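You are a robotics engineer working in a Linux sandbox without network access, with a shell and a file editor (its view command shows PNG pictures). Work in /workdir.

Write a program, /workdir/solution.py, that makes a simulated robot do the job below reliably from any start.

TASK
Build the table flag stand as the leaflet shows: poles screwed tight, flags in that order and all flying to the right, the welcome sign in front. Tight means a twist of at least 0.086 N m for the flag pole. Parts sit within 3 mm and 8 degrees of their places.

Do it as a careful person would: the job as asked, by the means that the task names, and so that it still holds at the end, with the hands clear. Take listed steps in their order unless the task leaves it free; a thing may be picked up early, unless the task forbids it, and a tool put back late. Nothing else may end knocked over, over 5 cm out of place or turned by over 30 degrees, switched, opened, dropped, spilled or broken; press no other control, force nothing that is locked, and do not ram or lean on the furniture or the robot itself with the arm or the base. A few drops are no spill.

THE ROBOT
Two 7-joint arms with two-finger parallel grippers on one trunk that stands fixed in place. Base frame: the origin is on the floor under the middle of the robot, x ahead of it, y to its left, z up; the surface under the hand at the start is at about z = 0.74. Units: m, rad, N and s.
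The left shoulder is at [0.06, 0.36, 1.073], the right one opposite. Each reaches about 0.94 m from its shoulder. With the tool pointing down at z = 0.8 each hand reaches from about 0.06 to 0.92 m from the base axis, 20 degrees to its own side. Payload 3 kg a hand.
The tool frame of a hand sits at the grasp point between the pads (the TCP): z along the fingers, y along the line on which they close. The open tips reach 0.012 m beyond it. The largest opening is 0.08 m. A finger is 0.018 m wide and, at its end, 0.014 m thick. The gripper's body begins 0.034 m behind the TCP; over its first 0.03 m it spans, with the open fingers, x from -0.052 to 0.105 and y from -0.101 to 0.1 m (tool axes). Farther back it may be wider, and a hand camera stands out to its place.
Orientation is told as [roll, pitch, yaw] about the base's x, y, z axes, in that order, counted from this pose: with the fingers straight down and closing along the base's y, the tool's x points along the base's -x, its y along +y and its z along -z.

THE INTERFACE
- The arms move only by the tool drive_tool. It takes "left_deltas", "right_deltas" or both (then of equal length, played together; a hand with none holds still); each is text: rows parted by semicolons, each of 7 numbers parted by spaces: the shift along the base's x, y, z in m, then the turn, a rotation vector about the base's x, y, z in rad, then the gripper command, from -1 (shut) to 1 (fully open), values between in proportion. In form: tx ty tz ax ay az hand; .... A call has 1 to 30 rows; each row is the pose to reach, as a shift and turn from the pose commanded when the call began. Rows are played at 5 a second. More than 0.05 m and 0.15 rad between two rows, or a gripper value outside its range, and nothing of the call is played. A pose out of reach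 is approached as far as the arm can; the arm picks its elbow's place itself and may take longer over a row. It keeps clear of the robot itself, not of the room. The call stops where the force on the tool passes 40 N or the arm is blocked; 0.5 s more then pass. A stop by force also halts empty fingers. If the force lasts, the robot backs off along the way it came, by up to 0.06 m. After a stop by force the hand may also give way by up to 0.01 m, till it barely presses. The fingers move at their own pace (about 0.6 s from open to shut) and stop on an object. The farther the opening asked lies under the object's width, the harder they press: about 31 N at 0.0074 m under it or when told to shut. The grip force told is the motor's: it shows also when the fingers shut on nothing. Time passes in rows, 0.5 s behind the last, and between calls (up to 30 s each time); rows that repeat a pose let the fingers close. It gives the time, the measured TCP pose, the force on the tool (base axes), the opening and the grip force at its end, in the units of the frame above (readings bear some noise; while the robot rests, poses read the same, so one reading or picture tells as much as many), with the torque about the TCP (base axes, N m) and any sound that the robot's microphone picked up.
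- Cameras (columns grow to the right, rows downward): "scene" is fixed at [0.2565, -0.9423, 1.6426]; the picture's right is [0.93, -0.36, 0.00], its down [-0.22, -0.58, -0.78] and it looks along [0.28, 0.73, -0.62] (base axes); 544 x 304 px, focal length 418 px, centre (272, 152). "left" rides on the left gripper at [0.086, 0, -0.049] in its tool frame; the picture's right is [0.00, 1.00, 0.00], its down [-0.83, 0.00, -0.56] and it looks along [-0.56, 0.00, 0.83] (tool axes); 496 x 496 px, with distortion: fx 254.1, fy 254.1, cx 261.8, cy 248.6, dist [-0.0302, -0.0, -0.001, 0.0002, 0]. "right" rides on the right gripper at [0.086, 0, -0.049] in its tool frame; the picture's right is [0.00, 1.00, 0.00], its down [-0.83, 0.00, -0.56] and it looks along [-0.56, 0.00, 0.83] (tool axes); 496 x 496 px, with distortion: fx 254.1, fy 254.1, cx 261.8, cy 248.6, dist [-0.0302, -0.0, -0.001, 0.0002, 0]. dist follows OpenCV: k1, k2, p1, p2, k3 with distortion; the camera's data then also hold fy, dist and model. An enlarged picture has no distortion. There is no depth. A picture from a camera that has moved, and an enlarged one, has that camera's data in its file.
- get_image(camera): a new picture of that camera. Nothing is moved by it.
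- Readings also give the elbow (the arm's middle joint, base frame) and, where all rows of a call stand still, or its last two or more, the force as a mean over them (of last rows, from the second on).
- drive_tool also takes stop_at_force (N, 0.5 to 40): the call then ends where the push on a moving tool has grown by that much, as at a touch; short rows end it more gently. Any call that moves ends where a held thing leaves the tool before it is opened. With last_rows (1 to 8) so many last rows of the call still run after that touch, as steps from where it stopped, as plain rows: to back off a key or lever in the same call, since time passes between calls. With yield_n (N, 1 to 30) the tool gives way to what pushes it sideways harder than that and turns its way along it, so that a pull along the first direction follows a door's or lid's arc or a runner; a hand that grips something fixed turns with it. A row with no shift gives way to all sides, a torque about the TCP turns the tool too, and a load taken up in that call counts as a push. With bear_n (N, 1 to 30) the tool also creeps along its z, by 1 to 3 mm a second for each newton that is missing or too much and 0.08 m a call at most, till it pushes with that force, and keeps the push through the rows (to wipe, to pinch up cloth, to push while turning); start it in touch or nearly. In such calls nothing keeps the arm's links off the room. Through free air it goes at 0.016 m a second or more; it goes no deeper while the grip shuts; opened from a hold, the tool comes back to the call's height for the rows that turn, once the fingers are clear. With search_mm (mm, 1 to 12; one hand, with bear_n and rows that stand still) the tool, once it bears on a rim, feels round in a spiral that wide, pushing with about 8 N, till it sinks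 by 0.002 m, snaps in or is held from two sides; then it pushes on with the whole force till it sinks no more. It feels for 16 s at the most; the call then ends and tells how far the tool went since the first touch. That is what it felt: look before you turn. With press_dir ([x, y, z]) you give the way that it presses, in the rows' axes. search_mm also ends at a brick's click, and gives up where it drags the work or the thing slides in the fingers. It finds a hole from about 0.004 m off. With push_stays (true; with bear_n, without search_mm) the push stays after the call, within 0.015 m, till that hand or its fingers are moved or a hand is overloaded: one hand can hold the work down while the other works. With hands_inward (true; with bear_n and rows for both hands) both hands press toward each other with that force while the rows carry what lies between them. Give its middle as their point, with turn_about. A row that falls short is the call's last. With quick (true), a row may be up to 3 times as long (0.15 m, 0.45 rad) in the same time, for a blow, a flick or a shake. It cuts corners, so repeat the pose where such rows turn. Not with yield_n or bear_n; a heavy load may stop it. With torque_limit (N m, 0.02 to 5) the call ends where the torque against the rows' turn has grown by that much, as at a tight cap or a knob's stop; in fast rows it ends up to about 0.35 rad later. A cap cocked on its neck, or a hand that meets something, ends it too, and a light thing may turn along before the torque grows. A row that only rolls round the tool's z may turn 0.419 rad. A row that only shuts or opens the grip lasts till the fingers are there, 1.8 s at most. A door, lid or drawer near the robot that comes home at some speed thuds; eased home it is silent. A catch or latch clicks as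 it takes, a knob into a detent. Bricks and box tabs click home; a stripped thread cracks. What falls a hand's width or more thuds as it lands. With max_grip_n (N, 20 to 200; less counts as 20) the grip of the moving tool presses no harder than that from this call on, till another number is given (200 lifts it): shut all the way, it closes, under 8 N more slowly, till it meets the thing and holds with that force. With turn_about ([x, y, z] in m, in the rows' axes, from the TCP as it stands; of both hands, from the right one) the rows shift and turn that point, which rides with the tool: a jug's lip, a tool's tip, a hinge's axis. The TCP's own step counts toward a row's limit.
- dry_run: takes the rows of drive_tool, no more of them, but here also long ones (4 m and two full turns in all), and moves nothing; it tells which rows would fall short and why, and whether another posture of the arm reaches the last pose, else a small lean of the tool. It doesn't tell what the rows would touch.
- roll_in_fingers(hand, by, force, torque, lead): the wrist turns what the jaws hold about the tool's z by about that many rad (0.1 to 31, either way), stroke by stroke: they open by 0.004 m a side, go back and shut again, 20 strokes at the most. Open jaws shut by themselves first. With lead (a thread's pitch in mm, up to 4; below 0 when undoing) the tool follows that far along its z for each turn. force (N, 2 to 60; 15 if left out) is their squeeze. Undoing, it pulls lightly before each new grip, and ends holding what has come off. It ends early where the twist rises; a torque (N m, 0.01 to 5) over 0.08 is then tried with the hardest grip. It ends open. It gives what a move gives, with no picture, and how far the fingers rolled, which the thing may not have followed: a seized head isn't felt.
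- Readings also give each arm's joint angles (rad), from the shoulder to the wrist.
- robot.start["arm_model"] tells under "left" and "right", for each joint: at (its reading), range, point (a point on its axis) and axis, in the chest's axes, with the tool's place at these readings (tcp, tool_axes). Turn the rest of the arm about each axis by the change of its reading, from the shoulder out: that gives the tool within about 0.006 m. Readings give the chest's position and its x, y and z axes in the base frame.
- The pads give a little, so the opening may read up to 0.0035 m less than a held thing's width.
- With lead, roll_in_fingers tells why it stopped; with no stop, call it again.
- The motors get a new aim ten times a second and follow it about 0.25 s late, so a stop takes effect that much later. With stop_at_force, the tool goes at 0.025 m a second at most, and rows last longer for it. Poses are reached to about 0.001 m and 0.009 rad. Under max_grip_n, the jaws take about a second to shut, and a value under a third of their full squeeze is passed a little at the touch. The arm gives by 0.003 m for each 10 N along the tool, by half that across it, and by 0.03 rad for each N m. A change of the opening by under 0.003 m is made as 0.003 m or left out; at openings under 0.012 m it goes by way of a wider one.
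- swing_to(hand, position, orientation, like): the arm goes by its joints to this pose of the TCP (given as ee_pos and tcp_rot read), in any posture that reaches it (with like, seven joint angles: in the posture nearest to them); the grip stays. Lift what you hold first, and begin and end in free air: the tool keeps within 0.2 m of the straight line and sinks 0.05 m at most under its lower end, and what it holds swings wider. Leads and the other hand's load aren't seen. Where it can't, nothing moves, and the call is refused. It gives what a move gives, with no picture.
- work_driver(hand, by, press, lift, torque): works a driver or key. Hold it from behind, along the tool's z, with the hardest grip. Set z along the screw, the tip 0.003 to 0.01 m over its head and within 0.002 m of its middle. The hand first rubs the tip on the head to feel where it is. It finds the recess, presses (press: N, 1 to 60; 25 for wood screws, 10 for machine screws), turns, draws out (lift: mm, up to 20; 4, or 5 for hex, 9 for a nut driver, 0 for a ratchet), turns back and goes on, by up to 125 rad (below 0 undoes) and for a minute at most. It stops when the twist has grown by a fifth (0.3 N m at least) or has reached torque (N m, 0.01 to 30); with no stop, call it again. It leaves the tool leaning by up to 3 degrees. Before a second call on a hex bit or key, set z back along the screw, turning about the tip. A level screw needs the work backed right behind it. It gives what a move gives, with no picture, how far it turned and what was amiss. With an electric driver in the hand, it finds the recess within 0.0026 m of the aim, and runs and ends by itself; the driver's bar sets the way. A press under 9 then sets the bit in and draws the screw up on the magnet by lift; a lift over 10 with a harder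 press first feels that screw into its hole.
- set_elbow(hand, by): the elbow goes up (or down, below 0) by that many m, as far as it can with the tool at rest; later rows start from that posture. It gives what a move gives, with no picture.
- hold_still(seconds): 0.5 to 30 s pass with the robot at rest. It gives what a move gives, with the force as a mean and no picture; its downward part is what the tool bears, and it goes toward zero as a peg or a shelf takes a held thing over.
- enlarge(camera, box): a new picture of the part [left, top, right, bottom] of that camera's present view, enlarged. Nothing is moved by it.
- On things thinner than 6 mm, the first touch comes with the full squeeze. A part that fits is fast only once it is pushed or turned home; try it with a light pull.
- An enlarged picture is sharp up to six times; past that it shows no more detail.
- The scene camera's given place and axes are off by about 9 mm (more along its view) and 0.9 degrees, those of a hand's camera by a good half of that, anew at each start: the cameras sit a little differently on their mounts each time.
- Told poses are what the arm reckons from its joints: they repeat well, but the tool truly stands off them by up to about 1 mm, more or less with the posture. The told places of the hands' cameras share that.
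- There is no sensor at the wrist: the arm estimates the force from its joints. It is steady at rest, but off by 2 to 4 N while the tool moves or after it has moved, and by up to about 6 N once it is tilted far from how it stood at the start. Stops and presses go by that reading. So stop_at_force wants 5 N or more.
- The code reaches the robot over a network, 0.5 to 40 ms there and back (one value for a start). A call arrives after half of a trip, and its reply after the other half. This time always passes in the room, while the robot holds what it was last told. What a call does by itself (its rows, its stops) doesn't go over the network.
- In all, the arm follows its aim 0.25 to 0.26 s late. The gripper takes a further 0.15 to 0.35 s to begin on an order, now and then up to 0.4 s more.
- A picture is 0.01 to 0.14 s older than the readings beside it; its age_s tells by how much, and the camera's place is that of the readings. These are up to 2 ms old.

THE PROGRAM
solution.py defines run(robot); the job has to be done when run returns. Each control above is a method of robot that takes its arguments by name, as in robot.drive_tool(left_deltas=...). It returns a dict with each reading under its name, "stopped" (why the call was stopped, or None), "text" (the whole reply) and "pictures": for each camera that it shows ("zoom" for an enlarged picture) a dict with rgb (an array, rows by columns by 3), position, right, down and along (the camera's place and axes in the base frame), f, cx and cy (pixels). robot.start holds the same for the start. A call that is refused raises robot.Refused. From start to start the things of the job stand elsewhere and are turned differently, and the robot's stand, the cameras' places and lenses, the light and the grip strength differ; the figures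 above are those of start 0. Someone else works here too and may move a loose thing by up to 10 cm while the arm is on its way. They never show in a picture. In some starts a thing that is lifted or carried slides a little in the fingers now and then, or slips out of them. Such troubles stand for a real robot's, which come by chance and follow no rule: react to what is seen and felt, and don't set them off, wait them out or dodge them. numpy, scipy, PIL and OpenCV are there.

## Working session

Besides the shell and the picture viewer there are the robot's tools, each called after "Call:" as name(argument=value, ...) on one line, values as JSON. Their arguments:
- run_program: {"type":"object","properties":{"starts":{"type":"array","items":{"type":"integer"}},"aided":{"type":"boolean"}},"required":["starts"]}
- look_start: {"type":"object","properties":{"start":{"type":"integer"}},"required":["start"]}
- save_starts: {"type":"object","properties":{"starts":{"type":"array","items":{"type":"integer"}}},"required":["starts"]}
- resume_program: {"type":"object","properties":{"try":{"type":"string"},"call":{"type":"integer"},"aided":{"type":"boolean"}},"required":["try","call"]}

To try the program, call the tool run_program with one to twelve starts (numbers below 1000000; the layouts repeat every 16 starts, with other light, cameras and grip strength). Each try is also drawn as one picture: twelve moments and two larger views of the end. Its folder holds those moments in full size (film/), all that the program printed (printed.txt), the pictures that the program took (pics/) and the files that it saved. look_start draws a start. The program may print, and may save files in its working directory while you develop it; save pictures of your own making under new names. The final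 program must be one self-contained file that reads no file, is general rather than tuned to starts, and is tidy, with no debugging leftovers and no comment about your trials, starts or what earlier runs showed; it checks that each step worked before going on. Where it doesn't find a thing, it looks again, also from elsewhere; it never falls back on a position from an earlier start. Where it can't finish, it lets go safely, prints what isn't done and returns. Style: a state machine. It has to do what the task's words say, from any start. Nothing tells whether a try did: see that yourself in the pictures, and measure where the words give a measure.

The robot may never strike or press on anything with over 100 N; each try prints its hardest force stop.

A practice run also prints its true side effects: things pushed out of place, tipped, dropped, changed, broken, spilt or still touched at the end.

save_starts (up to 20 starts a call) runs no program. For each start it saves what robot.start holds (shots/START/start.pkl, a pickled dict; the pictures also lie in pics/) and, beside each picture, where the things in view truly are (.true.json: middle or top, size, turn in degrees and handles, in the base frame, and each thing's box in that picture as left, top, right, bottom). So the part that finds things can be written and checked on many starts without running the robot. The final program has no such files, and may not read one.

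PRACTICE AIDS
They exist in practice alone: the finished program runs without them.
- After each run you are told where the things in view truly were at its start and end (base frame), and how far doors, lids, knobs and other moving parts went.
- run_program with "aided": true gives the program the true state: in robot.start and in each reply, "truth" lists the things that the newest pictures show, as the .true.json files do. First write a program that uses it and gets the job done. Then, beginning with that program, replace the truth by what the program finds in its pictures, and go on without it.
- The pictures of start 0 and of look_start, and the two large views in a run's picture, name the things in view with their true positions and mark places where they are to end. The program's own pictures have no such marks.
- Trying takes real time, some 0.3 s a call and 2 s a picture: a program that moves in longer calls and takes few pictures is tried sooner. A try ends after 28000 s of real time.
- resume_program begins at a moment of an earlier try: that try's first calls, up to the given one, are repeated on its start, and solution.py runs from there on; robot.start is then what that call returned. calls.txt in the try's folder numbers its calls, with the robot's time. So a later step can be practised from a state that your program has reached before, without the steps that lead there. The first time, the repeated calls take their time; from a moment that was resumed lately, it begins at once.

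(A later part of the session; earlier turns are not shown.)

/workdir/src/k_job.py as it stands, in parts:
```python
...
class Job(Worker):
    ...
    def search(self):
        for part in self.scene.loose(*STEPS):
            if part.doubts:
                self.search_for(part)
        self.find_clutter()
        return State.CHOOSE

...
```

Call:
run_program(starts=[96,97,98,99,100,101,102,103,104,105,106,107], aided=false)

```text
start 96: the program ran to its end; ended at 1836 s after 765 calls; force stops 0; side effects: none; picture: runs/054_start96/film.png
truly, at the start (base frame, m): weighted flag base middle [0.588, 0.049, 0.764], turned -86.0 degrees; rosette middle [0.802, 0.139, 0.744], turned 99.0 degrees; table flag middle [0.893, -0.121, 0.784], turned -98.0 degrees; ball finial middle [0.62, -0.326, 0.755], turned 144.0 degrees; rosette middle [0.727, 0.231, 0.744], turned -109.0 degrees; table flag middle [0.853, -0.116, 0.784], turned -98.0 degrees; ball finial middle [0.691, 0.069, 0.755], turned 54.0 degrees; rosette middle [0.8, 0.243, 0.744], turned -117.0 degrees; table flag middle [0.814, -0.11, 0.784], turned -98.0 degrees; ball finial middle [0.795, 0.073, 0.755], turned -69.0 degrees; rosette middle [0.778, -0.284, 0.744], turned 23.0 degrees; table flag middle [0.774, -0.105, 0.784], turned -98.0 degrees; ball finial middle [0.704, -0.291, 0.755], turned 58.0 degrees; welcome sign middle [0.729, -0.104, 0.764], turned -98.0 degrees; flag pole middle [0.651, 0.404, 0.839], turned 76.0 degrees; flag pole middle [0.718, 0.386, 0.839], turned 76.0 degrees
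truly, at the end (base frame, m): weighted flag base middle [0.586, 0.049, 0.764], turned -87.0 degrees; rosette middle [0.597, 0.0, 0.774], turned 102.0 degrees; table flag middle [0.588, 0.159, 0.921], turned -86.0 degrees; ball finial middle [0.604, -0.1, 0.967], turned -166.0 degrees; rosette middle [0.592, 0.099, 0.774], turned -125.0 degrees; table flag middle [0.595, 0.06, 0.921], turned -85.0 degrees; ball finial middle [0.586, 0.198, 0.967], turned 173.0 degrees; rosette middle [0.585, 0.199, 0.774], turned -115.0 degrees; table flag middle [0.6, -0.04, 0.921], turned -87.0 degrees; ball finial middle [0.598, -0.001, 0.967], turned -139.0 degrees; rosette middle [0.603, -0.1, 0.774], turned 27.0 degrees; table flag middle [0.607, -0.14, 0.921], turned -85.0 degrees; ball finial middle [0.591, 0.098, 0.967], turned 91.0 degrees; welcome sign middle [0.558, 0.047, 0.778], turned -87.0 degrees; flag pole middle [0.603, -0.101, 0.871], turned 34.0 degrees; flag pole middle [0.585, 0.199, 0.871], turned 48.0 degrees
The flag stand is built.

start 97: the program ran to its end; ended at 2769 s after 1116 calls; force stops 0; side effects: none; picture: runs/054_start97/film.png
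truly, at the start (base frame, m): weighted flag base middle [0.615, 0.15, 0.764], turned -90.0 degrees; rosette middle [0.753, 0.022, 0.744], turned 142.0 degrees; table flag middle [0.842, -0.154, 0.784], turned -89.0 degrees; ball finial middle [0.802, 0.086, 0.755], turned 180.0 degrees; rosette middle [0.815, 0.216, 0.744], turned -113.0 degrees; table flag middle [0.802, -0.154, 0.784], turned -89.0 degrees; ball finial middle [0.547, -0.095, 0.755], turned -16.0 degrees; rosette middle [0.747, 0.233, 0.744], turned 34.0 degrees; table flag middle [0.762, -0.155, 0.784], turned -89.0 degrees; rosette middle [0.715, 0.095, 0.744], turned -42.0 degrees; table flag middle [0.722, -0.155, 0.784], turned -89.0 degrees; ball finial middle [0.5, -0.074, 0.755], turned -2.0 degrees; welcome sign middle [0.677, -0.161, 0.764], turned -89.0 degrees; flag pole middle [0.739, 0.482, 0.839], turned 89.0 degrees; flag pole middle [0.809, 0.481, 0.839], turned 89.0 degrees; flag pole middle [0.738, 0.412, 0.839], turned 89.0 degrees
truly, at the end (base frame, m): weighted flag base middle [0.613, 0.152, 0.764], turned -90.0 degrees; rosette middle [0.621, 0.002, 0.774], turned -129.0 degrees; table flag middle [0.622, 0.262, 0.922], turned -90.0 degrees; ball finial middle [0.411, -0.001, 0.755], turned -106.0 degrees; rosette middle [0.621, 0.202, 0.774], turned -128.0 degrees; table flag middle [0.621, 0.162, 0.922], turned -90.0 degrees; ball finial middle [0.547, -0.095, 0.755], turned -16.0 degrees; rosette middle [0.621, 0.301, 0.774], turned 155.0 degrees; table flag middle [0.621, 0.062, 0.921], turned -90.0 degrees; rosette middle [0.622, 0.102, 0.774], turned 93.0 degrees; table flag middle [0.771, -0.02, 0.743], turned 6.0 degrees; ball finial middle [0.5, -0.074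, 0.755], turned -2.0 degrees; welcome sign middle [0.677, -0.161, 0.764], turned -89.0 degrees; flag pole middle [0.621, 0.002, 0.871], turned 38.0 degrees; flag pole middle [0.621, 0.202, 0.871], turned 69.0 degrees; flag pole middle [0.621, 0.102, 0.871], turned -3.0 degrees
TAKE: the part has slipped out of the left hand
FIT: the part has slipped out of the right hand
CHOOSE: no flag can be brought to its post
CHOOSE: no flag can be brought to its post
CHOOSE: no flag can be brought to its post
CHOOSE: no flag can be brought to its post
CHOOSE: no flag can be brought to its post
CHOOSE: no flag can be brought to its post
CHOOSE: no flag can be brought to its post
CHOOSE: no flag can be brought to its post
CHOOSE: no flag can be brought to its post
CHOOSE: no flag can be brought to its post
CHOOSE: no flag can be brought to its post
CHOOSE: no flag can be brought to its post
CHOOSE: no flag can be brought to its post
Not done: flag (1), finial (4), sign (1)

start 98: the program ran to its end; ended at 1696 s after 719 calls; force stops 0; side effects: none; picture: runs/054_start98/film.png
truly, at the start (base frame, m): weighted flag base middle [0.565, 0.05, 0.764], turned -90.0 degrees; rosette middle [0.789, -0.08, 0.744], turned 72.0 degrees; table flag middle [0.676, -0.258, 0.784], turned -94.0 degrees; ball finial middle [0.648, -0.007, 0.755], turned 20.0 degrees; rosette middle [0.441, 0.037, 0.744], turned -108.0 degrees; table flag middle [0.636, -0.255, 0.784], turned -94.0 degrees; ball finial middle [0.756, 0.088, 0.755], turned 100.0 degrees; rosette middle [0.721, 0.025, 0.744], turned -145.0 degrees; table flag middle [0.596, -0.253, 0.784], turned -94.0 degrees; ball finial middle [0.444, -0.081, 0.755], turned 151.0 degrees; rosette middle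 [0.647, 0.135, 0.744], turned 76.0 degrees; table flag middle [0.556, -0.25, 0.784], turned -94.0 degrees; ball finial middle [0.745, -0.381, 0.755], turned -72.0 degrees; welcome sign middle [0.511, -0.252, 0.764], turned -94.0 degrees; flag pole middle [0.576, 0.372, 0.839], turned 95.0 degrees; flag pole middle [0.646, 0.378, 0.839], turned 95.0 degrees
truly, at the end (base frame, m): weighted flag base middle [0.564, 0.051, 0.764], turned -90.0 degrees; rosette middle [0.573, 0.001, 0.774], turned 101.0 degrees; table flag middle [0.573, 0.162, 0.921], turned -88.0 degrees; ball finial middle [0.572, 0.201, 0.967], turned -42.0 degrees; rosette middle [0.572, 0.102, 0.774], turned -153.0 degrees; table flag middle [0.573, 0.061, 0.921], turned -89.0 degrees; ball finial middle [0.573, 0.101, 0.967], turned 97.0 degrees; rosette middle [0.573, -0.099, 0.774], turned -55.0 degrees; table flag middle [0.573, -0.038, 0.921], turned -89.0 degrees; rosette middle [0.571, 0.201, 0.774], turned 91.0 degrees; table flag middle [0.574, -0.138, 0.921], turned -88.0 degrees; welcome sign middle [0.534, 0.05, 0.778], turned -90.0 degrees; flag pole middle [0.573, -0.099, 0.871], turned 34.0 degrees; flag pole middle [0.573, 0.001, 0.871], turned 122.0 degrees; flag pole middle [0.572, 0.201, 0.871], turned 62.0 degrees; flag pole middle [0.572, 0.101, 0.871], turned 32.0 degrees
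TAKE: a rosette is not where it was expected
The flag stand is built.

start 99: the program ran to its end; ended at 1547 s after 650 calls; force stops 0; side effects: none; picture: runs/054_start99/film.png
truly, at the start (base frame, m): weighted flag base middle [0.565, 0.05, 0.764], turned -90.0 degrees; rosette middle [0.479, -0.007, 0.744], turned -11.0 degrees; table flag middle [0.825, -0.207, 0.784], turned -92.0 degrees; ball finial middle [0.491, -0.393, 0.755], turned -67.0 degrees; rosette middle [0.456, 0.049, 0.744], turned -82.0 degrees; table flag middle [0.785, -0.206, 0.784], turned -92.0 degrees; ball finial middle [0.69, -0.054, 0.755], turned -81.0 degrees; rosette middle [0.719, 0.189, 0.744], turned 124.0 degrees; table flag middle [0.745, -0.204, 0.784], turned -92.0 degrees; ball finial middle [0.789, -0.348, 0.755], turned 88.0 degrees; rosette middle [0.736, -0.018, 0.744], turned -161.0 degrees; table flag middle [0.705, -0.203, 0.784], turned -92.0 degrees; ball finial middle [0.603, -0.361, 0.755], turned 157.0 degrees; welcome sign middle [0.66, -0.206, 0.764], turned -92.0 degrees; flag pole middle [0.729, 0.387, 0.839], turned 62.0 degrees; flag pole middle [0.791, 0.354, 0.839], turned 62.0 degrees
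truly, at the end (base frame, m): weighted flag base middle [0.565, 0.05, 0.764], turned -90.0 degrees; rosette middle [0.573, 0.0, 0.774], turned 50.0 degrees; table flag middle [0.573, 0.16, 0.921], turned -89.0 degrees; ball finial middle [0.573, -0.1, 0.967], turned -35.0 degrees; rosette middle [0.572, 0.1, 0.774], turned -142.0 degrees; table flag middle [0.574, 0.06, 0.921], turned -88.0 degrees; ball finial middle [0.573, 0.2, 0.967], turned -49.0 degrees; rosette middle [0.573, 0.2, 0.774], turned 34.0 degrees; table flag middle [0.573, -0.04, 0.922], turned -90.0 degrees; ball finial middle [0.573, 0.1, 0.967], turned 118.0 degrees; rosette middle [0.573, -0.101, 0.774], turned -115.0 degrees; table flag middle [0.573, -0.14, 0.921], turned -90.0 degrees; ball finial middle [0.573, 0.001, 0.967], turned 155.0 degrees; welcome sign middle [0.534, 0.049, 0.778], turned -90.0 degrees; flag pole middle [0.573, -0.1, 0.871], turned 28.0 degrees; flag pole middle [0.572, 0.2, 0.871], turned 29.0 degrees
The flag stand is built.

start 100: the program ran to its end; ended at 2902 s after 1410 calls; force stops 0; side effects: none; picture: runs/054_start100/film.png
truly, at the start (base frame, m): weighted flag base middle [0.508, 0.063, 0.764], turned -94.0 degrees; rosette middle [0.769, 0.058, 0.744], turned 90.0 degrees; table flag middle [0.82, -0.078, 0.784], turned -94.0 degrees; ball finial middle [0.637, -0.221, 0.755], turned -29.0 degrees; rosette middle [0.64, 0.57, 0.744], turned -47.0 degrees; table flag middle [0.78, -0.075, 0.784], turned -94.0 degrees; ball finial middle [0.581, -0.193, 0.755], turned 134.0 degrees; rosette middle [0.534, 0.409, 0.744], turned 35.0 degrees; table flag middle [0.74, -0.073, 0.784], turned -94.0 degrees; ball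 finial middle [0.731, -0.234, 0.755], turned 157.0 degrees; rosette middle [0.386, 0.277, 0.744], turned 59.0 degrees; table flag middle [0.7, -0.07, 0.784], turned -94.0 degrees; ball finial middle [0.451, -0.266, 0.755], turned 25.0 degrees; welcome sign middle [0.655, -0.073, 0.764], turned -94.0 degrees; flag pole middle [0.66, 0.457, 0.839], turned 98.0 degrees; flag pole middle [0.729, 0.466, 0.839], turned 98.0 degrees
truly, at the end (base frame, m): weighted flag base middle [0.507, 0.064, 0.764], turned -94.0 degrees; rosette middle [0.506, -0.086, 0.774], turned 115.0 degrees; table flag middle [0.523, 0.174, 0.921], turned -93.0 degrees; ball finial middle [0.519, 0.114, 0.967], turned -31.0 degrees; rosette middle [0.525, 0.214, 0.774], turned -87.0 degrees; table flag middle [0.518, 0.074, 0.921], turned -92.0 degrees; ball finial middle [0.526, 0.213, 0.967], turned 41.0 degrees; rosette middle [0.518, 0.114, 0.774], turned 1.0 degrees; table flag middle [0.508, -0.026, 0.921], turned -95.0 degrees; rosette middle [0.512, 0.014, 0.774], turned 116.0 degrees; table flag middle [0.504, -0.126, 0.921], turned -92.0 degrees; welcome sign middle [0.477, 0.067, 0.778], turned -94.0 degrees; flag pole middle [0.505, -0.086, 0.871], turned 28.0 degrees; flag pole middle [0.512, 0.014, 0.871], turned 120.0 degrees; flag pole middle [0.526, 0.213, 0.871], turned 59.0 degrees; flag pole middle [0.519, 0.113, 0.871], turned 30.0 degrees
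FIT: the part has slipped out of the left hand
HAND_OVER: the part has slipped out of the right hand
PICK_UP: the part has slipped out of the right hand
PICK_UP: the part has slipped out of the right hand
The flag stand is built.

start 101: the program ran to its end; ended at 1660 s after 705 calls; force stops 0; side effects: none; picture: runs/054_start101/film.png
truly, at the start (base frame, m): weighted flag base middle [0.529, 0.207, 0.764], turned -99.0 degrees; rosette middle [0.651, 0.321, 0.744], turned 83.0 degrees; table flag middle [0.815, 0.03, 0.784], turned -81.0 degrees; ball finial middle [0.518, -0.094, 0.755], turned 101.0 degrees; rosette middle [0.755, 0.259, 0.744], turned 58.0 degrees; table flag middle [0.775, 0.024, 0.784], turned -81.0 degrees; ball finial middle [0.686, 0.149, 0.755], turned 94.0 degrees; rosette middle [0.756, 0.173, 0.744], turned 23.0 degrees; table flag middle [0.736, 0.019, 0.784], turned -81.0 degrees; ball finial middle [0.506, -0.045, 0.755], turned 150.0 degrees; rosette middle [0.816, -0.134, 0.744], turned 175.0 degrees; table flag middle [0.696, 0.013, 0.784], turned -81.0 degrees; ball finial middle [0.736, -0.141, 0.755], turned 37.0 degrees; welcome sign middle [0.653, 0.001, 0.764], turned -81.0 degrees; flag pole middle [0.643, 0.546, 0.839], turned 81.0 degrees; flag pole middle [0.712, 0.534, 0.839], turned 81.0 degrees
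truly, at the end (base frame, m): weighted flag base middle [0.529, 0.207, 0.764], turned -99.0 degrees; rosette middle [0.545, 0.254, 0.774], turned 74.0 degrees; table flag middle [0.554, 0.314, 0.922], turned -100.0 degrees; ball finial middle [0.562, 0.353, 0.967], turned 149.0 degrees; rosette middle [0.528, 0.156, 0.774], turned 94.0 degrees; table flag middle [0.539, 0.216, 0.921], turned -99.0 degrees; ball finial middle [0.528, 0.156, 0.967], turned 101.0 degrees; rosette middle [0.512, 0.057, 0.774], turned 89.0 degrees; table flag middle [0.521, 0.117, 0.921], turned -100.0 degrees; ball finial middle [0.545, 0.254, 0.967], turned 126.0 degrees; rosette middle [0.561, 0.353, 0.774], turned 165.0 degrees; table flag middle [0.505, 0.018, 0.921], turned -100.0 degrees; ball finial middle [0.512, 0.058, 0.967], turned 40.0 degrees; welcome sign middle [0.499, 0.211, 0.778], turned -99.0 degrees; flag pole middle [0.512, 0.057, 0.871], turned 42.0 degrees; flag pole middle [0.561, 0.353, 0.871], turned 43.0 degrees
The flag stand is built.

start 102: the program ran to its end; ended at 1769 s after 716 calls; force stops 0; side effects: none; picture: runs/054_start102/film.png
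truly, at the start (base frame, m): weighted flag base middle [0.615, 0.2, 0.764], turned -90.0 degrees; rosette middle [0.463, 0.218, 0.744], turned 61.0 degrees; table flag middle [0.86, -0.065, 0.784], turned -90.0 degrees; ball finial middle [0.442, 0.087, 0.755], turned 139.0 degrees; rosette middle [0.79, 0.227, 0.744], turned 175.0 degrees; table flag middle [0.82, -0.065, 0.784], turned -90.0 degrees; rosette middle [0.83, 0.37, 0.744], turned -90.0 degrees; table flag middle [0.78, -0.065, 0.784], turned -90.0 degrees; ball finial middle [0.697, -0.233, 0.755], turned -3.0 degrees; rosette middle [0.713, 0.257, 0.744], turned -68.0 degrees; table flag middle [0.74, -0.065, 0.784], turned -90.0 degrees; ball finial middle [0.559, -0.052, 0.755], turned -135.0 degrees; welcome sign middle [0.695, -0.07, 0.764], turned -90.0 degrees; flag pole middle [0.53, 0.584, 0.839], turned 80.0 degrees; flag pole middle [0.599, 0.572, 0.839], turned 80.0 degrees; flag pole middle [0.518, 0.515, 0.839], turned 80.0 degrees
truly, at the end (base frame, m): weighted flag base middle [0.614, 0.2, 0.764], turned -90.0 degrees; rosette middle [0.622, 0.151, 0.774], turned 46.0 degrees; table flag middle [0.623, 0.311, 0.921], turned -89.0 degrees; ball finial middle [0.622, 0.35, 0.967], turned 107.0 degrees; rosette middle [0.622, 0.05, 0.774], turned 160.0 degrees; table flag middle [0.623, 0.211, 0.921], turned -89.0 degrees; ball finial middle [0.623, 0.15, 0.967], turned 84.0 degrees; rosette middle [0.622, 0.35, 0.774], turned -106.0 degrees; table flag middle [0.623, 0.111, 0.921], turned -88.0 degrees; ball finial middle [0.623, 0.051, 0.967], turned 26.0 degrees; rosette middle [0.622, 0.251, 0.774], turned 67.0 degrees; table flag middle [0.623, 0.011, 0.921], turned -90.0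 degrees; ball finial middle [0.623, 0.25, 0.967], turned -30.0 degrees; welcome sign middle [0.585, 0.199, 0.778], turned -90.0 degrees; flag pole middle [0.622, 0.05, 0.871], turned 52.0 degrees; flag pole middle [0.622, 0.35, 0.871], turned 35.0 degrees
The flag stand is built.

start 103: the program ran to its end; ended at 1931 s after 884 calls; force stops 0; side effects: none; picture: runs/054_start103/film.png
truly, at the start (base frame, m): weighted flag base middle [0.623, 0.214, 0.764], turned -89.0 degrees; rosette middle [0.572, 0.587, 0.744], turned -50.0 degrees; table flag middle [0.858, -0.062, 0.784], turned -88.0 degrees; ball finial middle [0.565, -0.147, 0.755], turned -61.0 degrees; rosette middle [0.718, 0.198, 0.744], turned -115.0 degrees; table flag middle [0.818, -0.064, 0.784], turned -88.0 degrees; ball finial middle [0.543, 0.006, 0.755], turned 44.0 degrees; rosette middle [0.813, 0.128, 0.744], turned 60.0 degrees; table flag middle [0.778, -0.065, 0.784], turned -88.0 degrees; ball finial middle [0.638, -0.05, 0.755], turned 146.0 degrees; rosette middle [0.494, 0.375, 0.744], turned 93.0 degrees; table flag middle [0.738, -0.067, 0.784], turned -88.0 degrees; ball finial middle [0.777, -0.205, 0.755], turned -171.0 degrees; welcome sign middle [0.693, -0.074, 0.764], turned -88.0 degrees; flag pole middle [0.655, 0.525, 0.839], turned 90.0 degrees; flag pole middle [0.725, 0.525, 0.839], turned 90.0 degrees
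truly, at the end (base frame, m): weighted flag base middle [0.622, 0.214, 0.764], turned -89.0 degrees; rosette middle [0.627, 0.364, 0.774], turned -55.0 degrees; table flag middle [0.629, 0.324, 0.921], turned -88.0 degrees; ball finial middle [0.632, 0.164, 0.967], turned -15.0 degrees; rosette middle [0.632, 0.164, 0.774], turned 24.0 degrees; table flag middle [0.631, 0.224, 0.921], turned -88.0 degrees; ball finial middle [0.627, 0.364, 0.967], turned -1.0 degrees; rosette middle [0.633, 0.063, 0.774], turned 55.0 degrees; table flag middle [0.633, 0.124, 0.922], turned -88.0 degrees; ball finial middle [0.629, 0.263, 0.967], turned 74.0 degrees; rosette middle [0.628, 0.263, 0.774], turned 49.0 degrees; table flag middle [0.635, 0.024, 0.921], turned -87.0 degrees; ball finial middle [0.634, 0.064, 0.967], turned -169.0 degrees; welcome sign middle [0.592, 0.213, 0.778], turned -89.0 degrees; flag pole middle [0.634, 0.064, 0.871], turned 43.0 degrees; flag pole middle [0.629, 0.264, 0.871], turned 14.0 degrees
TAKE: a rosette is not where it was expected
TAKE: the part has slipped out of the left hand
FIT: the part has slipped out of the left hand
The flag stand is built.

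start 104: the program ran to its end; ended at 1580 s after 666 calls; force stops 0; side effects: none; picture: runs/054_start104/film.png
truly, at the start (base frame, m): weighted flag base middle [0.565, 0.1, 0.764], turned -90.0 degrees; rosette middle [0.699, 0.16, 0.744], turned -140.0 degrees; table flag middle [0.821, -0.168, 0.784], turned -92.0 degrees; ball finial middle [0.361, 0.008, 0.755], turned -153.0 degrees; rosette middle [0.476, -0.011, 0.744], turned -75.0 degrees; table flag middle [0.781, -0.167, 0.784], turned -92.0 degrees; ball finial middle [0.709, 0.071, 0.755], turned 173.0 degrees; rosette middle [0.756, -0.002, 0.744], turned -84.0 degrees; table flag middle [0.741, -0.165, 0.784], turned -92.0 degrees; ball finial middle [0.475, -0.06, 0.755], turned 43.0 degrees; rosette middle [0.68, -0.047, 0.744], turned -122.0 degrees; table flag middle [0.701, -0.164, 0.784], turned -92.0 degrees; ball finial middle [0.629, -0.272, 0.755], turned -147.0 degrees; welcome sign middle [0.656, -0.168, 0.764], turned -92.0 degrees; flag pole middle [0.562, 0.473, 0.839], turned 50.0 degrees; flag pole middle [0.616, 0.429, 0.839], turned 50.0 degrees
truly, at the end (base frame, m): weighted flag base middle [0.565, 0.101, 0.764], turned -90.0 degrees; rosette middle [0.572, 0.25, 0.774], turned -173.0 degrees; table flag middle [0.572, 0.211, 0.921], turned -91.0 degrees; ball finial middle [0.573, 0.05, 0.967], turned -123.0 degrees; rosette middle [0.572, 0.151, 0.774], turned -105.0 degrees; table flag middle [0.573, 0.111, 0.921], turned -89.0 degrees; ball finial middle [0.573, 0.15, 0.967], turned -94.0 degrees; rosette middle [0.572, 0.05, 0.774], turned -38.0 degrees; table flag middle [0.572, 0.011, 0.921], turned -91.0 degrees; ball finial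 middle [0.573, 0.251, 0.967], turned 13.0 degrees; rosette middle [0.573, -0.049, 0.774], turned -129.0 degrees; table flag middle [0.573, -0.089, 0.921], turned -89.0 degrees; ball finial middle [0.573, -0.049, 0.967], turned -115.0 degrees; welcome sign middle [0.531, 0.102, 0.778], turned -90.0 degrees; flag pole middle [0.573, 0.051, 0.871], turned 31.0 degrees; flag pole middle [0.573, 0.151, 0.871], turned -46.0 degrees
The flag stand is built.

start 105: the program ran to its end; ended at 1824 s after 777 calls; force stops 0; side effects: none; picture: runs/054_start105/film.png
truly, at the start (base frame, m): weighted flag base middle [0.648, 0.109, 0.764], turned -85.0 degrees; rosette middle [0.79, 0.37, 0.744], turned -143.0 degrees; table flag middle [0.8, -0.179, 0.784], turned -89.0 degrees; ball finial middle [0.673, -0.291, 0.755], turned 56.0 degrees; rosette middle [0.485, 0.033, 0.744], turned -149.0 degrees; table flag middle [0.76, -0.18, 0.784], turned -89.0 degrees; ball finial middle [0.742, -0.062, 0.755], turned -174.0 degrees; rosette middle [0.789, 0.202, 0.744], turned 160.0 degrees; table flag middle [0.72, -0.18, 0.784], turned -89.0 degrees; ball finial middle [0.464, -0.144, 0.755], turned 98.0 degrees; rosette middle [0.798, -0.002, 0.744], turned -10.0 degrees; table flag middle [0.68, -0.181, 0.784], turned -89.0 degrees; ball finial middle [0.603, -0.288, 0.755], turned -162.0 degrees; welcome sign middle [0.635, -0.187, 0.764], turned -89.0 degrees; flag pole middle [0.622, 0.423, 0.839], turned 92.0 degrees; flag pole middle [0.692, 0.426, 0.839], turned 92.0 degrees
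truly, at the end (base frame, m): weighted flag base middle [0.648, 0.109, 0.764], turned -84.0 degrees; rosette middle [0.641, 0.258, 0.774], turned -48.0 degrees; table flag middle [0.645, 0.219, 0.921], turned -84.0 degrees; ball finial middle [0.67, -0.039, 0.967], turned 60.0 degrees; rosette middle [0.671, -0.04, 0.774], turned 155.0 degrees; table flag middle [0.654, 0.12, 0.921], turned -85.0 degrees; ball finial middle [0.642, 0.258, 0.967], turned -163.0 degrees; rosette middle [0.66, 0.06, 0.774], turned -105.0 degrees; table flag middle [0.664, 0.02, 0.921], turned -85.0 degrees; ball finial middle [0.651, 0.159, 0.967], turned 118.0 degrees; rosette middle [0.651, 0.16, 0.774], turned -77.0 degrees; table flag middle [0.674, -0.079, 0.921], turned -85.0 degrees; ball finial middle [0.661, 0.06, 0.967], turned 157.0 degrees; welcome sign middle [0.617, 0.106, 0.778], turned -84.0 degrees; flag pole middle [0.67, -0.04, 0.871], turned 40.0 degrees; flag pole middle [0.641, 0.259, 0.871], turned 70.0 degrees
TAKE: a rosette is not where it was expected
The flag stand is built.

start 106: the program ran to its end; ended at 1707 s after 733 calls; force stops 0; side effects: none; picture: runs/054_start106/film.png
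truly, at the start (base frame, m): weighted flag base middle [0.423, -0.127, 0.764], turned 101.0 degrees; rosette middle [0.825, 0.021, 0.744], turned 102.0 degrees; table flag middle [0.812, -0.249, 0.784], turned -92.0 degrees; ball finial middle [0.623, -0.383, 0.755], turned -107.0 degrees; rosette middle [0.731, 0.425, 0.744], turned -57.0 degrees; table flag middle [0.772, -0.248, 0.784], turned -92.0 degrees; ball finial middle [0.898, -0.116, 0.755], turned 120.0 degrees; rosette middle [0.588, 0.215, 0.744], turned 47.0 degrees; table flag middle [0.732, -0.246, 0.784], turned -92.0 degrees; ball finial middle [0.669, -0.407, 0.755], turned 31.0 degrees; rosette middle [0.717, -0.028, 0.744], turned -71.0 degrees; table flag middle [0.692, -0.244, 0.784], turned -92.0 degrees; ball finial middle [0.527, -0.504, 0.755], turned -1.0 degrees; welcome sign middle [0.647, -0.248, 0.764], turned -92.0 degrees; flag pole middle [0.738, 0.272, 0.839], turned 81.0 degrees; flag pole middle [0.807, 0.261, 0.839], turned 81.0 degrees
truly, at the end (base frame, m): weighted flag base middle [0.421, -0.126, 0.764], turned 101.0 degrees; rosette middle [0.443, -0.274, 0.774], turned -41.0 degrees; table flag middle [0.436, -0.235, 0.921], turned 100.0 degrees; ball finial middle [0.424, -0.176, 0.967], turned -67.0 degrees; rosette middle [0.424, -0.176, 0.774], turned -147.0 degrees; table flag middle [0.416, -0.137, 0.921], turned 101.0 degrees; ball finial middle [0.443, -0.274, 0.967], turned 12.0 degrees; rosette middle [0.404, -0.078, 0.774], turned -58.0 degrees; table flag middle [0.396, -0.039, 0.922], turned 101.0 degrees; rosette middle [0.384, 0.02, 0.774], turned -76.0 degrees; table flag middle [0.377, 0.059, 0.921], turned 101.0 degrees; welcome sign middle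 [0.451, -0.121, 0.778], turned 101.0 degrees; flag pole middle [0.384, 0.02, 0.871], turned 27.0 degrees; flag pole middle [0.443, -0.274, 0.871], turned -16.0 degrees; flag pole middle [0.404, -0.078, 0.871], turned -59.0 degrees; flag pole middle [0.423, -0.176, 0.871], turned 0.0 degrees
The flag stand is built.

start 107: the program ran to its end; ended at 1676 s after 682 calls; force stops 0; side effects: none; picture: runs/054_start107/film.png
truly, at the start (base frame, m): weighted flag base middle [0.56, 0.063, 0.764], turned -89.0 degrees; rosette middle [0.731, 0.229, 0.744], turned 168.0 degrees; table flag middle [0.822, -0.231, 0.784], turned -89.0 degrees; ball finial middle [0.636, -0.424, 0.755], turned 104.0 degrees; rosette middle [0.846, -0.048, 0.744], turned -87.0 degrees; table flag middle [0.782, -0.232, 0.784], turned -89.0 degrees; ball finial middle [0.522, -0.202, 0.755], turned -57.0 degrees; rosette middle [0.664, 0.102, 0.744], turned 152.0 degrees; table flag middle [0.742, -0.233, 0.784], turned -89.0 degrees; ball finial middle [0.475, -0.017, 0.755], turned 73.0 degrees; rosette middle [0.453, 0.089, 0.744], turned 102.0 degrees; table flag middle [0.702, -0.233, 0.784], turned -89.0 degrees; ball finial middle [0.644, -0.038, 0.755], turned -89.0 degrees; welcome sign middle [0.657, -0.24, 0.764], turned -89.0 degrees; flag pole middle [0.624, 0.392, 0.839], turned 84.0 degrees; flag pole middle [0.693, 0.385, 0.839], turned 84.0 degrees
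truly, at the end (base frame, m): weighted flag base middle [0.561, 0.063, 0.764], turned -90.0 degrees; rosette middle [0.568, 0.114, 0.774], turned 158.0 degrees; table flag middle [0.569, 0.173, 0.921], turned -89.0 degrees; ball finial middle [0.569, -0.087, 0.967], turned 148.0 degrees; rosette middle [0.568, 0.213, 0.774], turned -174.0 degrees; table flag middle [0.569, 0.073, 0.921], turned -90.0 degrees; ball finial middle [0.569, 0.113, 0.967], turned -163.0 degrees; rosette middle [0.569, 0.013, 0.774], turned -78.0 degrees; table flag middle [0.569, -0.027, 0.921], turned -90.0 degrees; ball finial middle [0.568, 0.213, 0.967], turned 43.0 degrees; rosette middle [0.569, -0.087, 0.774], turned 7.0 degrees; table flag middle [0.57, -0.127, 0.921], turned -89.0 degrees; ball finial middle [0.569, 0.013, 0.967], turned 1.0 degrees; welcome sign middle [0.53, 0.063, 0.778], turned -90.0 degrees; flag pole middle [0.569, -0.087, 0.871], turned 18.0 degrees; flag pole middle [0.568, 0.213, 0.871], turned 49.0 degrees
The flag stand is built.
```

```bash
cd /workdir; cp solution.py sol_054.py; ls runs/054_start104 runs/054_start104/film; ls runs/054_start104/pics | tail -5; grep -h "T welcome" runs/*/printed.txt | head -20; for r in runs/05[123]_start*; do echo -n "$r "; grep -B1 "^check sign" $r/printed.txt | tail -2 | tr '\n' ' '; echo; done
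```

```text
runs/054_start104:
calls.txt
film
film.png
pics
printed.txt
solution.py

runs/054_start104/film:
00_0s.png
01_44s.png
02_89s.png
03_117s.png
04_181s.png
05_250s.png
06_399s.png
07_641s.png
08_995s.png
09_1163s.png
10_1361s.png
11_1580s.png
710_zoom.png
716_zoom.json
716_zoom.png
718_zoom.json
718_zoom.png
   T welcome sign [0.729, -0.104, 0.764] -98.0 0
   T welcome sign [0.677, -0.161, 0.764] -89.0 0
   T welcome sign [0.647, -0.248, 0.764] -92.0 0
   T welcome sign [0.657, -0.24, 0.764] -89.0 0
   T welcome sign [0.653, -0.107, 0.764] -89.0 0
   T welcome sign [0.608, -0.129, 0.764] -91.0 0
   T welcome sign [0.511, -0.252, 0.764] -94.0 0
   T welcome sign [0.66, -0.206, 0.764] -92.0 0
   T welcome sign [0.653, 0.001, 0.764] -81.0 0
   T welcome sign [0.695, -0.07, 0.764] -90.0 0
   T welcome sign [0.693, -0.074, 0.764] -88.0 0
   T welcome sign [0.656, -0.168, 0.764] -92.0 0
   T welcome sign [0.729, -0.104, 0.764] -98.0 0
   T welcome sign [0.677, -0.161, 0.764] -89.0 0
   T welcome sign [0.677, -0.161, 0.764] -89.0 0
   T welcome sign [0.677, -0.161, 0.764] -89.0 0
   T welcome sign [0.647, -0.248, 0.764] -92.0 0
   T welcome sign [0.647, -0.248, 0.764] -92.0 0
   T welcome sign [0.647, -0.248, 0.764] -92.0 0
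   T welcome sign [0.647, -0.248, 0.764] -92.0 0
runs/051_start68   fit_994_196 q0.82 d[0.12 0.1  4.25] r[81.  6.  0.] check sign 4 4.3 0.0 
runs/051_start69   fit_800_193 q0.95 d[-1.17 -0.28 -2.57] r[-148.    3.   -1.] check sign 4 -2.6 -0.1 
runs/051_start70   fit_842_189 q0.93 d[-0.88  0.22  1.91] r[16. -1. -1.] check sign 4 1.9 -0.1 
runs/051_start71   fit_956_400 q0.89 d[ 0.08 -0.17 -0.61] r[-91.   3.   0.] check sign 4 -0.6 0.0 
runs/051_start72   fit_651_139 q0.95 d[-0.25  0.3   2.83] r[ 7. -5. -0.] check sign 4 2.8 -0.0 
runs/051_start73   fit_746_156 q0.89 d[-2.05 -0.22 -2.88] r[-199.   -4.   -1.] check sign 4 -2.9 -0.1 
runs/051_start74   fit_1293_292 q0.92 d[-0.72 -0.1  -1.4 ] r[-96.   1.  -2.] check sign 4 -1.4 -0.1 
runs/051_start75   fit_752_290 q0.94 d[ 0.89 -0.21 -2.3 ] r[-168.    3.    1.] check sign 4 -2.3 0.1 
runs/051_start76   fit_731_215 q0.86 d[ 0.79 -0.04  0.97] r[-60.  -1.   0.] check sign 4 1.0 0.0 
runs/051_start77   fit_741_226 q0.98 d[ 0.63 -0.07 -0.73] r[-82.   1.   1.] check sign 4 -0.7 0.1 
runs/051_start78   fit_731_142 q0.95 d[-0.13  0.3   2.97] r[10. -4. -0.] check sign 4 3.0 -0.0 
runs/051_start79   fit_721_220 q0.91 d[-1.86 -0.25 -3.27] r[-210.   -2.   -1.] check sign 4 -3.3 -0.1 
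runs/052_start80 
runs/052_start81   fit_744_289 q0.90 d[ 2.27 -0.21 -0.16] r[-65.  -0.   2.] check sign 4 -0.2 0.1 
runs/052_start82   fit_686_242 q0.88 d[-1.94 -0.38 -1.68] r[-139.   -2.   -1.] check sign 4 -1.7 -0.1 
runs/052_start83   fit_607_225 q0.97 d[ 1.1  -0.28 -1.76] r[-141.    4.    2.] check sign 4 -1.8 0.1 
runs/052_start84   fit_1061_360 q0.93 d[ 0.22 -0.02 -2.07] r[49.  3.  0.] check sign 4 -2.1 0.0 
runs/052_start85   fit_723_212 q0.96 d[-1.31 -0.12 -1.05] r[-99.   0.  -1.] check sign 4 -1.1 -0.1 
runs/052_start86   fit_663_279 q0.97 d[ 0.39 -0.11 -1.67] r[-71.   1.   1.] check sign 4 -1.7 0.1 
runs/052_start87   fit_688_301 q0.79 d[0.12 0.18 2.02] r[-26.  -4.  -0.] check sign 4 2.0 -0.0 
runs/052_start90   fit_1210_481 q0.96 d[ 0.08 -0.09 -1.95] r[-56.  -9.  -1.] check sign 4 -1.9 -0.1 
runs/052_start92   fit_903_313 q0.92 d[0.1  0.29 2.59] r[-66.   1.  -1.] check sign 4 2.6 -0.0 
runs/052_start94   fit_798_330 q0.85 d[-0.86  0.22  2.31] r[-25.  -2.  -1.] check sign 4 2.3 -0.1 
runs/052_start95   fit_638_237 q0.89 d[-1.61 -0.22 -2.79] r[-181.    2.   -1.] check sign 4 -2.8 -0.1 
runs/053_start80   fit_958_313 q0.94 d[ 0.84 -0.16 -1.56] r[-146.    2.    2.] check sign 4 -1.6 0.1 
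```

View /workdir/runs/054_start104/film.png

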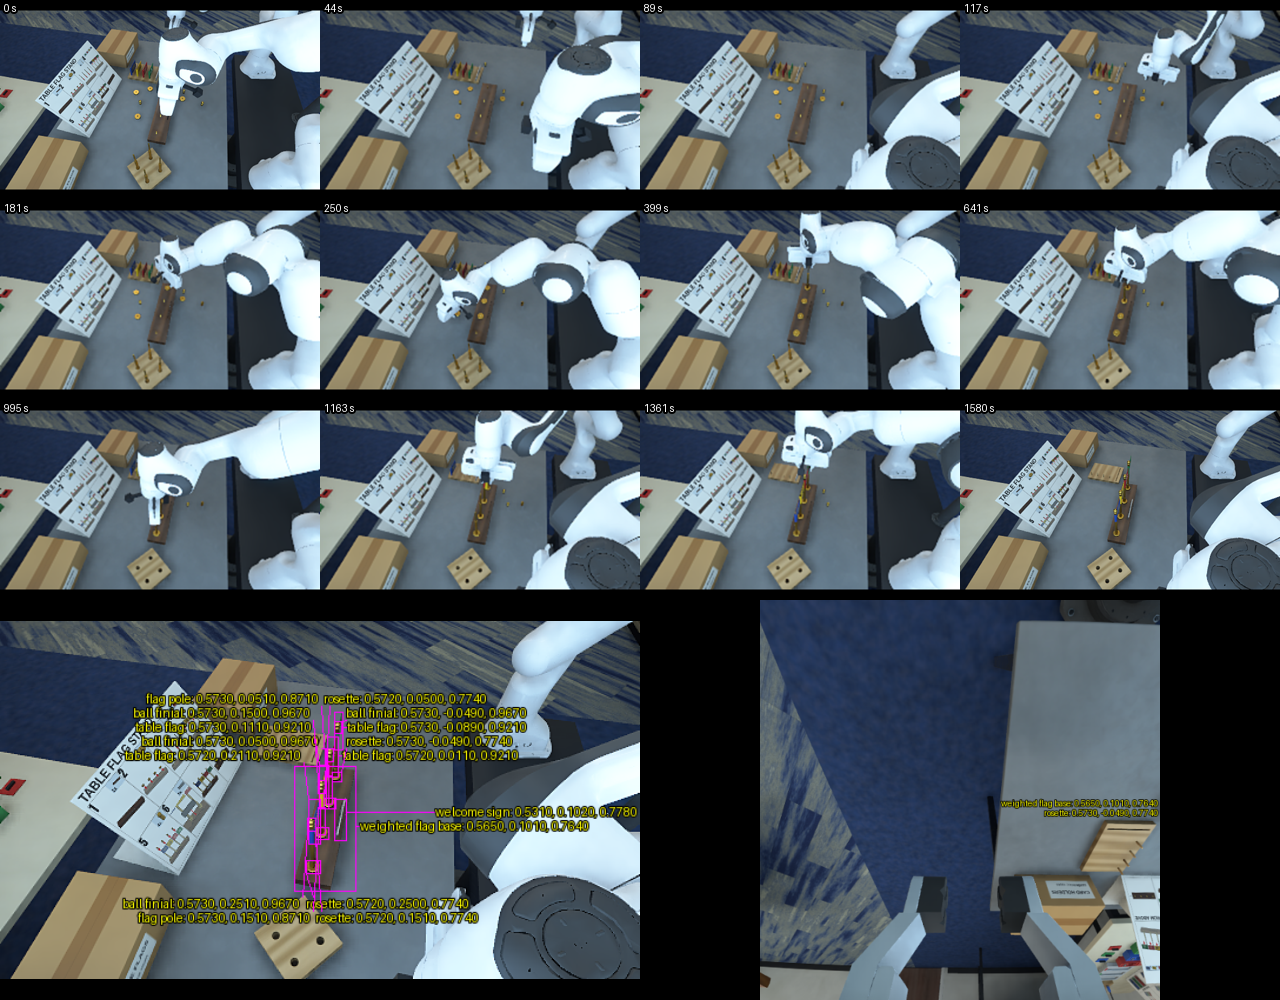

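```bash
cd /workdir && grep -i "welcome" runs/*/printed.txt | grep "0\.77[6-9]\|0\.78" | cut -c1-260 | tail -40; cat shots/0/pics/*scene*.true.json 2>/dev/null | head -c 1500; ls shots/0/pics
```

```text
runs/003_start7/printed.txt:[{'name': 'weighted flag base', 'centre': [0.623, 0.214, 0.764], 'size': [0.38, 0.09, 0.049], 'yaw': -89.0, 'tilt': 0, 'foot_top_z': [0.74, 0.789]}, {'name': 'rosette', 'centre': [0.572, 0.587, 0.744], 'size': [0.034, 0.034, 0.009],
runs/036_start14/printed.txt:   T welcome sign [0.507, 0.063, 0.778] -22.0 5
{"time_s": 0.0, "things": [{"name": "weighted flag base", "centre": [0.588, 0.048, 0.764], "size": [0.38, 0.09, 0.049], "yaw": -87.0, "tilt": 0, "foot_top_z": [0.74, 0.789], "box": [219, 127, 290, 209]}, {"name": "rosette", "centre": [0.802, 0.139, 0.744], "size": [0.034, 0.034, 0.009], "yaw": 99.0, "tilt": 0, "foot_top_z": [0.74, 0.749]}, {"name": "table flag", "centre": [0.893, -0.121, 0.784], "size": [0.091, 0.012, 0.056], "yaw": -98.0, "tilt": 0, "foot_top_z": [0.756, 0.812], "box": [352, 151, 367, 182]}, {"name": "ball finial", "centre": [0.62, -0.326, 0.755], "size": [0.016, 0.016, 0.031], "yaw": 144.0, "tilt": 0, "foot_top_z": [0.74, 0.771], "box": [307, 241, 314, 252]}, {"name": "rosette", "centre": [0.727, 0.231, 0.744], "size": [0.034, 0.034, 0.009], "yaw": -109.0, "tilt": 0, "foot_top_z": [0.74, 0.749], "box": [266, 124, 275, 131]}, {"name": "table flag", "centre": [0.853, -0.116, 0.784], "size": [0.091, 0.012, 0.056], "yaw": -98.0, "tilt": 0, "foot_top_z": [0.756, 0.812], "box": [341, 153, 355, 184]}, {"name": "ball finial", "centre": [0.691, 0.068, 0.755], "size": [0.016, 0.016, 0.031], "yaw": 54.0, "tilt": 0, "foot_top_z": [0.74, 0.771], "box": [275, 149, 280, 158]}, {"name": "rosette", "centre": [0.801, 0.243, 0.744], "size":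 [0.034, 0.034, 0.009], "yaw": -117.0, "tilt": 0, "foot_top_z": [0.74, 0.749], "box": [282, 118, 291, 125]}, {"name": "table flag", "centre": [0.814, -0.111, 0.784], "size": [0.091, 0.012, 0.056], "yaw": -98.0, "tilt": 0, "foot_top_z": [0.7000_left.json
000_left.png
000_left.true.json
000_right.json
000_right.png
000_right.true.json
000_scene.json
000_scene.png
000_scene.true.json
```

```bash
cd /workdir && python - <<'EOF'
import glob,re,ast,json
for f in sorted(glob.glob('runs/*/printed.txt')):
    s=open(f).read()
    for l in s.split('\n'):
        if re.search(r'sign',l) and re.search(r'0\.77[6-9]|77[6-9]\.',l) and not l.startswith('[{') and 'fit_' not in l: print(f[5:-12],l[:200])
EOF
grep -l "tilt" runs/0[2-4]*/printed.txt | wc -l; cat o_meas.py | head -40; ls runs/054_start104/pics/*true* 2>/dev/null | head -3; ls runs/054_start104/pics | awk -F_ '$1>640' | tr '\n' ' '; tail -45 runs/054_start104/calls.txt | cut -c1-100
```

```text
036_start14    T welcome sign [0.507, 0.063, 0.778] -22.0 5
044_start18    B sign  4 [0.537, 0.05, 0.779] -90 lean 11 
044_start18    B sign  4 [0.537, 0.05, 0.779] -90 lean 11 
48
import pickle,time
np.set_printoptions(precision=4,suppress=True,linewidth=200)
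def run(robot):
    job=Job(robot); log=[]
    job.photograph(); job.map_table()
    for a in job.arms: job.calibrate_arm(a)
    job.map_table()
    L,R=job.arms; sc=job.scene
    def shot(arm,tag,pt,rad):
        v=arm.look(pt,rad); log.append(dict(tag=tag,hand=arm.name,v={k:(x.__dict__ if isinstance(x,(Pose,Camera)) else x) for k,x in v.__dict__.items()}))
    def goto(arm,pt,yaw,pitch,back,roll=0):
        Rm=tool_frame(yaw,pitch,roll); eye=Pose(pt,Rm@MOUNT.R)@Pose([0,0,-back]); g=eye@MOUNT.inverse()
        e=effort(arm,[g],0.08,sc.points())
        if e>6: print('skip',pt,yaw,pitch,e); return False
        job.travel(arm,g); return True
    B=sc.only('base').pose; y0=B.yaw+math.pi/2
    for arm in (L,):
        for i in range(4):
            p=B(STUD_PLACES[i]+[0,0,0.01])
            for yaw in (-1.2,0,1.2):
                if goto(arm,p,y0+yaw,-0.3,0.16): shot(arm,('stud',i),p,0.025)
        for e in (-1,1):
            p=B(SLOT_PLACE+[e*0.06,0,0])
            for yaw,pitch in ((-1.57,0.3),(0,0.5),(0,-0.2),(1.57,0.3)):
                if goto(arm,p,y0+yaw,pitch,0.17): shot(arm,('slot',e),p,0.03)
        p=B.p
        for yaw in (0,-1.57):
            if goto(arm,p,y0+yaw,0.3,0.3): shot(arm,('base',0),p,0.21)
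        P=min(sc.loose('pole'),key=lambda t:t.pose.p[0]).pose.p
        for yaw in (-0.7,0,0.7):
            if goto(arm,P+[0,0,0.16],yaw,-0.3,0.19):
                shot(arm,('tip',0),P+[0,0,0.175],0.02); shot(arm,('shoulder',0),P+[0,0,0.115],0.03); shot(arm,('foot',0),P+[0,0,0.035],0.035)
    job.park(L)
    F=[t for t in sc.loose('flag') if t.colour=='green'][0].pose; S=sc.only('sign').pose
    for yaw,pitch in ((0,-0.3),(0,0.3),(-1.57,0),(1.57,0),(0.8,-0.2)):
        p=F([0.04,0,0.03])
        if goto(R,p,yaw,pitch,0.17):
            shot(R,('flag',0),p,0.06); shot(R,('sleeve',0),F([0,0,0.056]),0.015)
            for e in(-1,1): shot(R,('sign',e),S([0.06*e,0,0.022]),0.03)
    p=F([0.04,0.04,0])
642_zoom.json 642_zoom.png 644_zoom.json 644_zoom.png 650_zoom.json 650_zoom.png 667_zoom.json 667_zoom.png 673_zoom.json 673_zoom.png 683_zoom.json 683_zoom.png 687_zoom.json 687_zoom.png 692_zoom.json 692_zoom.png 696_zoom.json 696_zoom.png 698_zoom.json 698_zoom.png 704_zoom.json 704_zoom.png 706_zoom.json 706_zoom.png 708_zoom.json 708_zoom.png 710_zoom.json 710_zoom.png 716_zoom.json 716_zoom.png 718_zoom.json 718_zoom.png 622 1505.2 s drive_tool
623 1507.2 s drive_tool
624 1508.5 s drive_tool
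625 1511.4 s drive_tool
626 1512.5 s swing_to
627 1516.7 s drive_tool
628 1518.6 s drive_tool
629 1518.6 s enlarge
630 1519.6 s drive_tool
631 1520.7 s drive_tool
632 1522.4 s drive_tool
633 1522.4 s enlarge
634 1524.2 s drive_tool
635 1529.1 s drive_tool
636 1530.6 s drive_tool
637 1533.0 s drive_tool
638 1533.0 s enlarge
639 1537.1 s drive_tool
640 1538.8 s swing_to
641 1540.5 s drive_tool
642 1540.6 s enlarge
643 1543.5 s drive_tool
644 1543.5 s enlarge
645 1545.0 s drive_tool
646 1548.0 s swing_to
647 1549.2 s drive_tool
648 1552.1 s swing_to
649 1553.8 s drive_tool
650 1553.8 s enlarge
651 1556.6 s drive_tool
652 1556.6 s enlarge
653 1560.8 s drive_tool
654 1560.8 s enlarge
655 1563.7 s drive_tool
656 1563.7 s enlarge
657 1566.1 s drive_tool
658 1569.4 s swing_to
659 1570.3 s drive_tool
660 1572.5 s swing_to
661 1574.2 s drive_tool
662 1574.2 s enlarge
663 1577.0 s drive_tool
664 1577.0 s enlarge
665 1578.4 s drive_tool
666 1580.5 s swing_to
```

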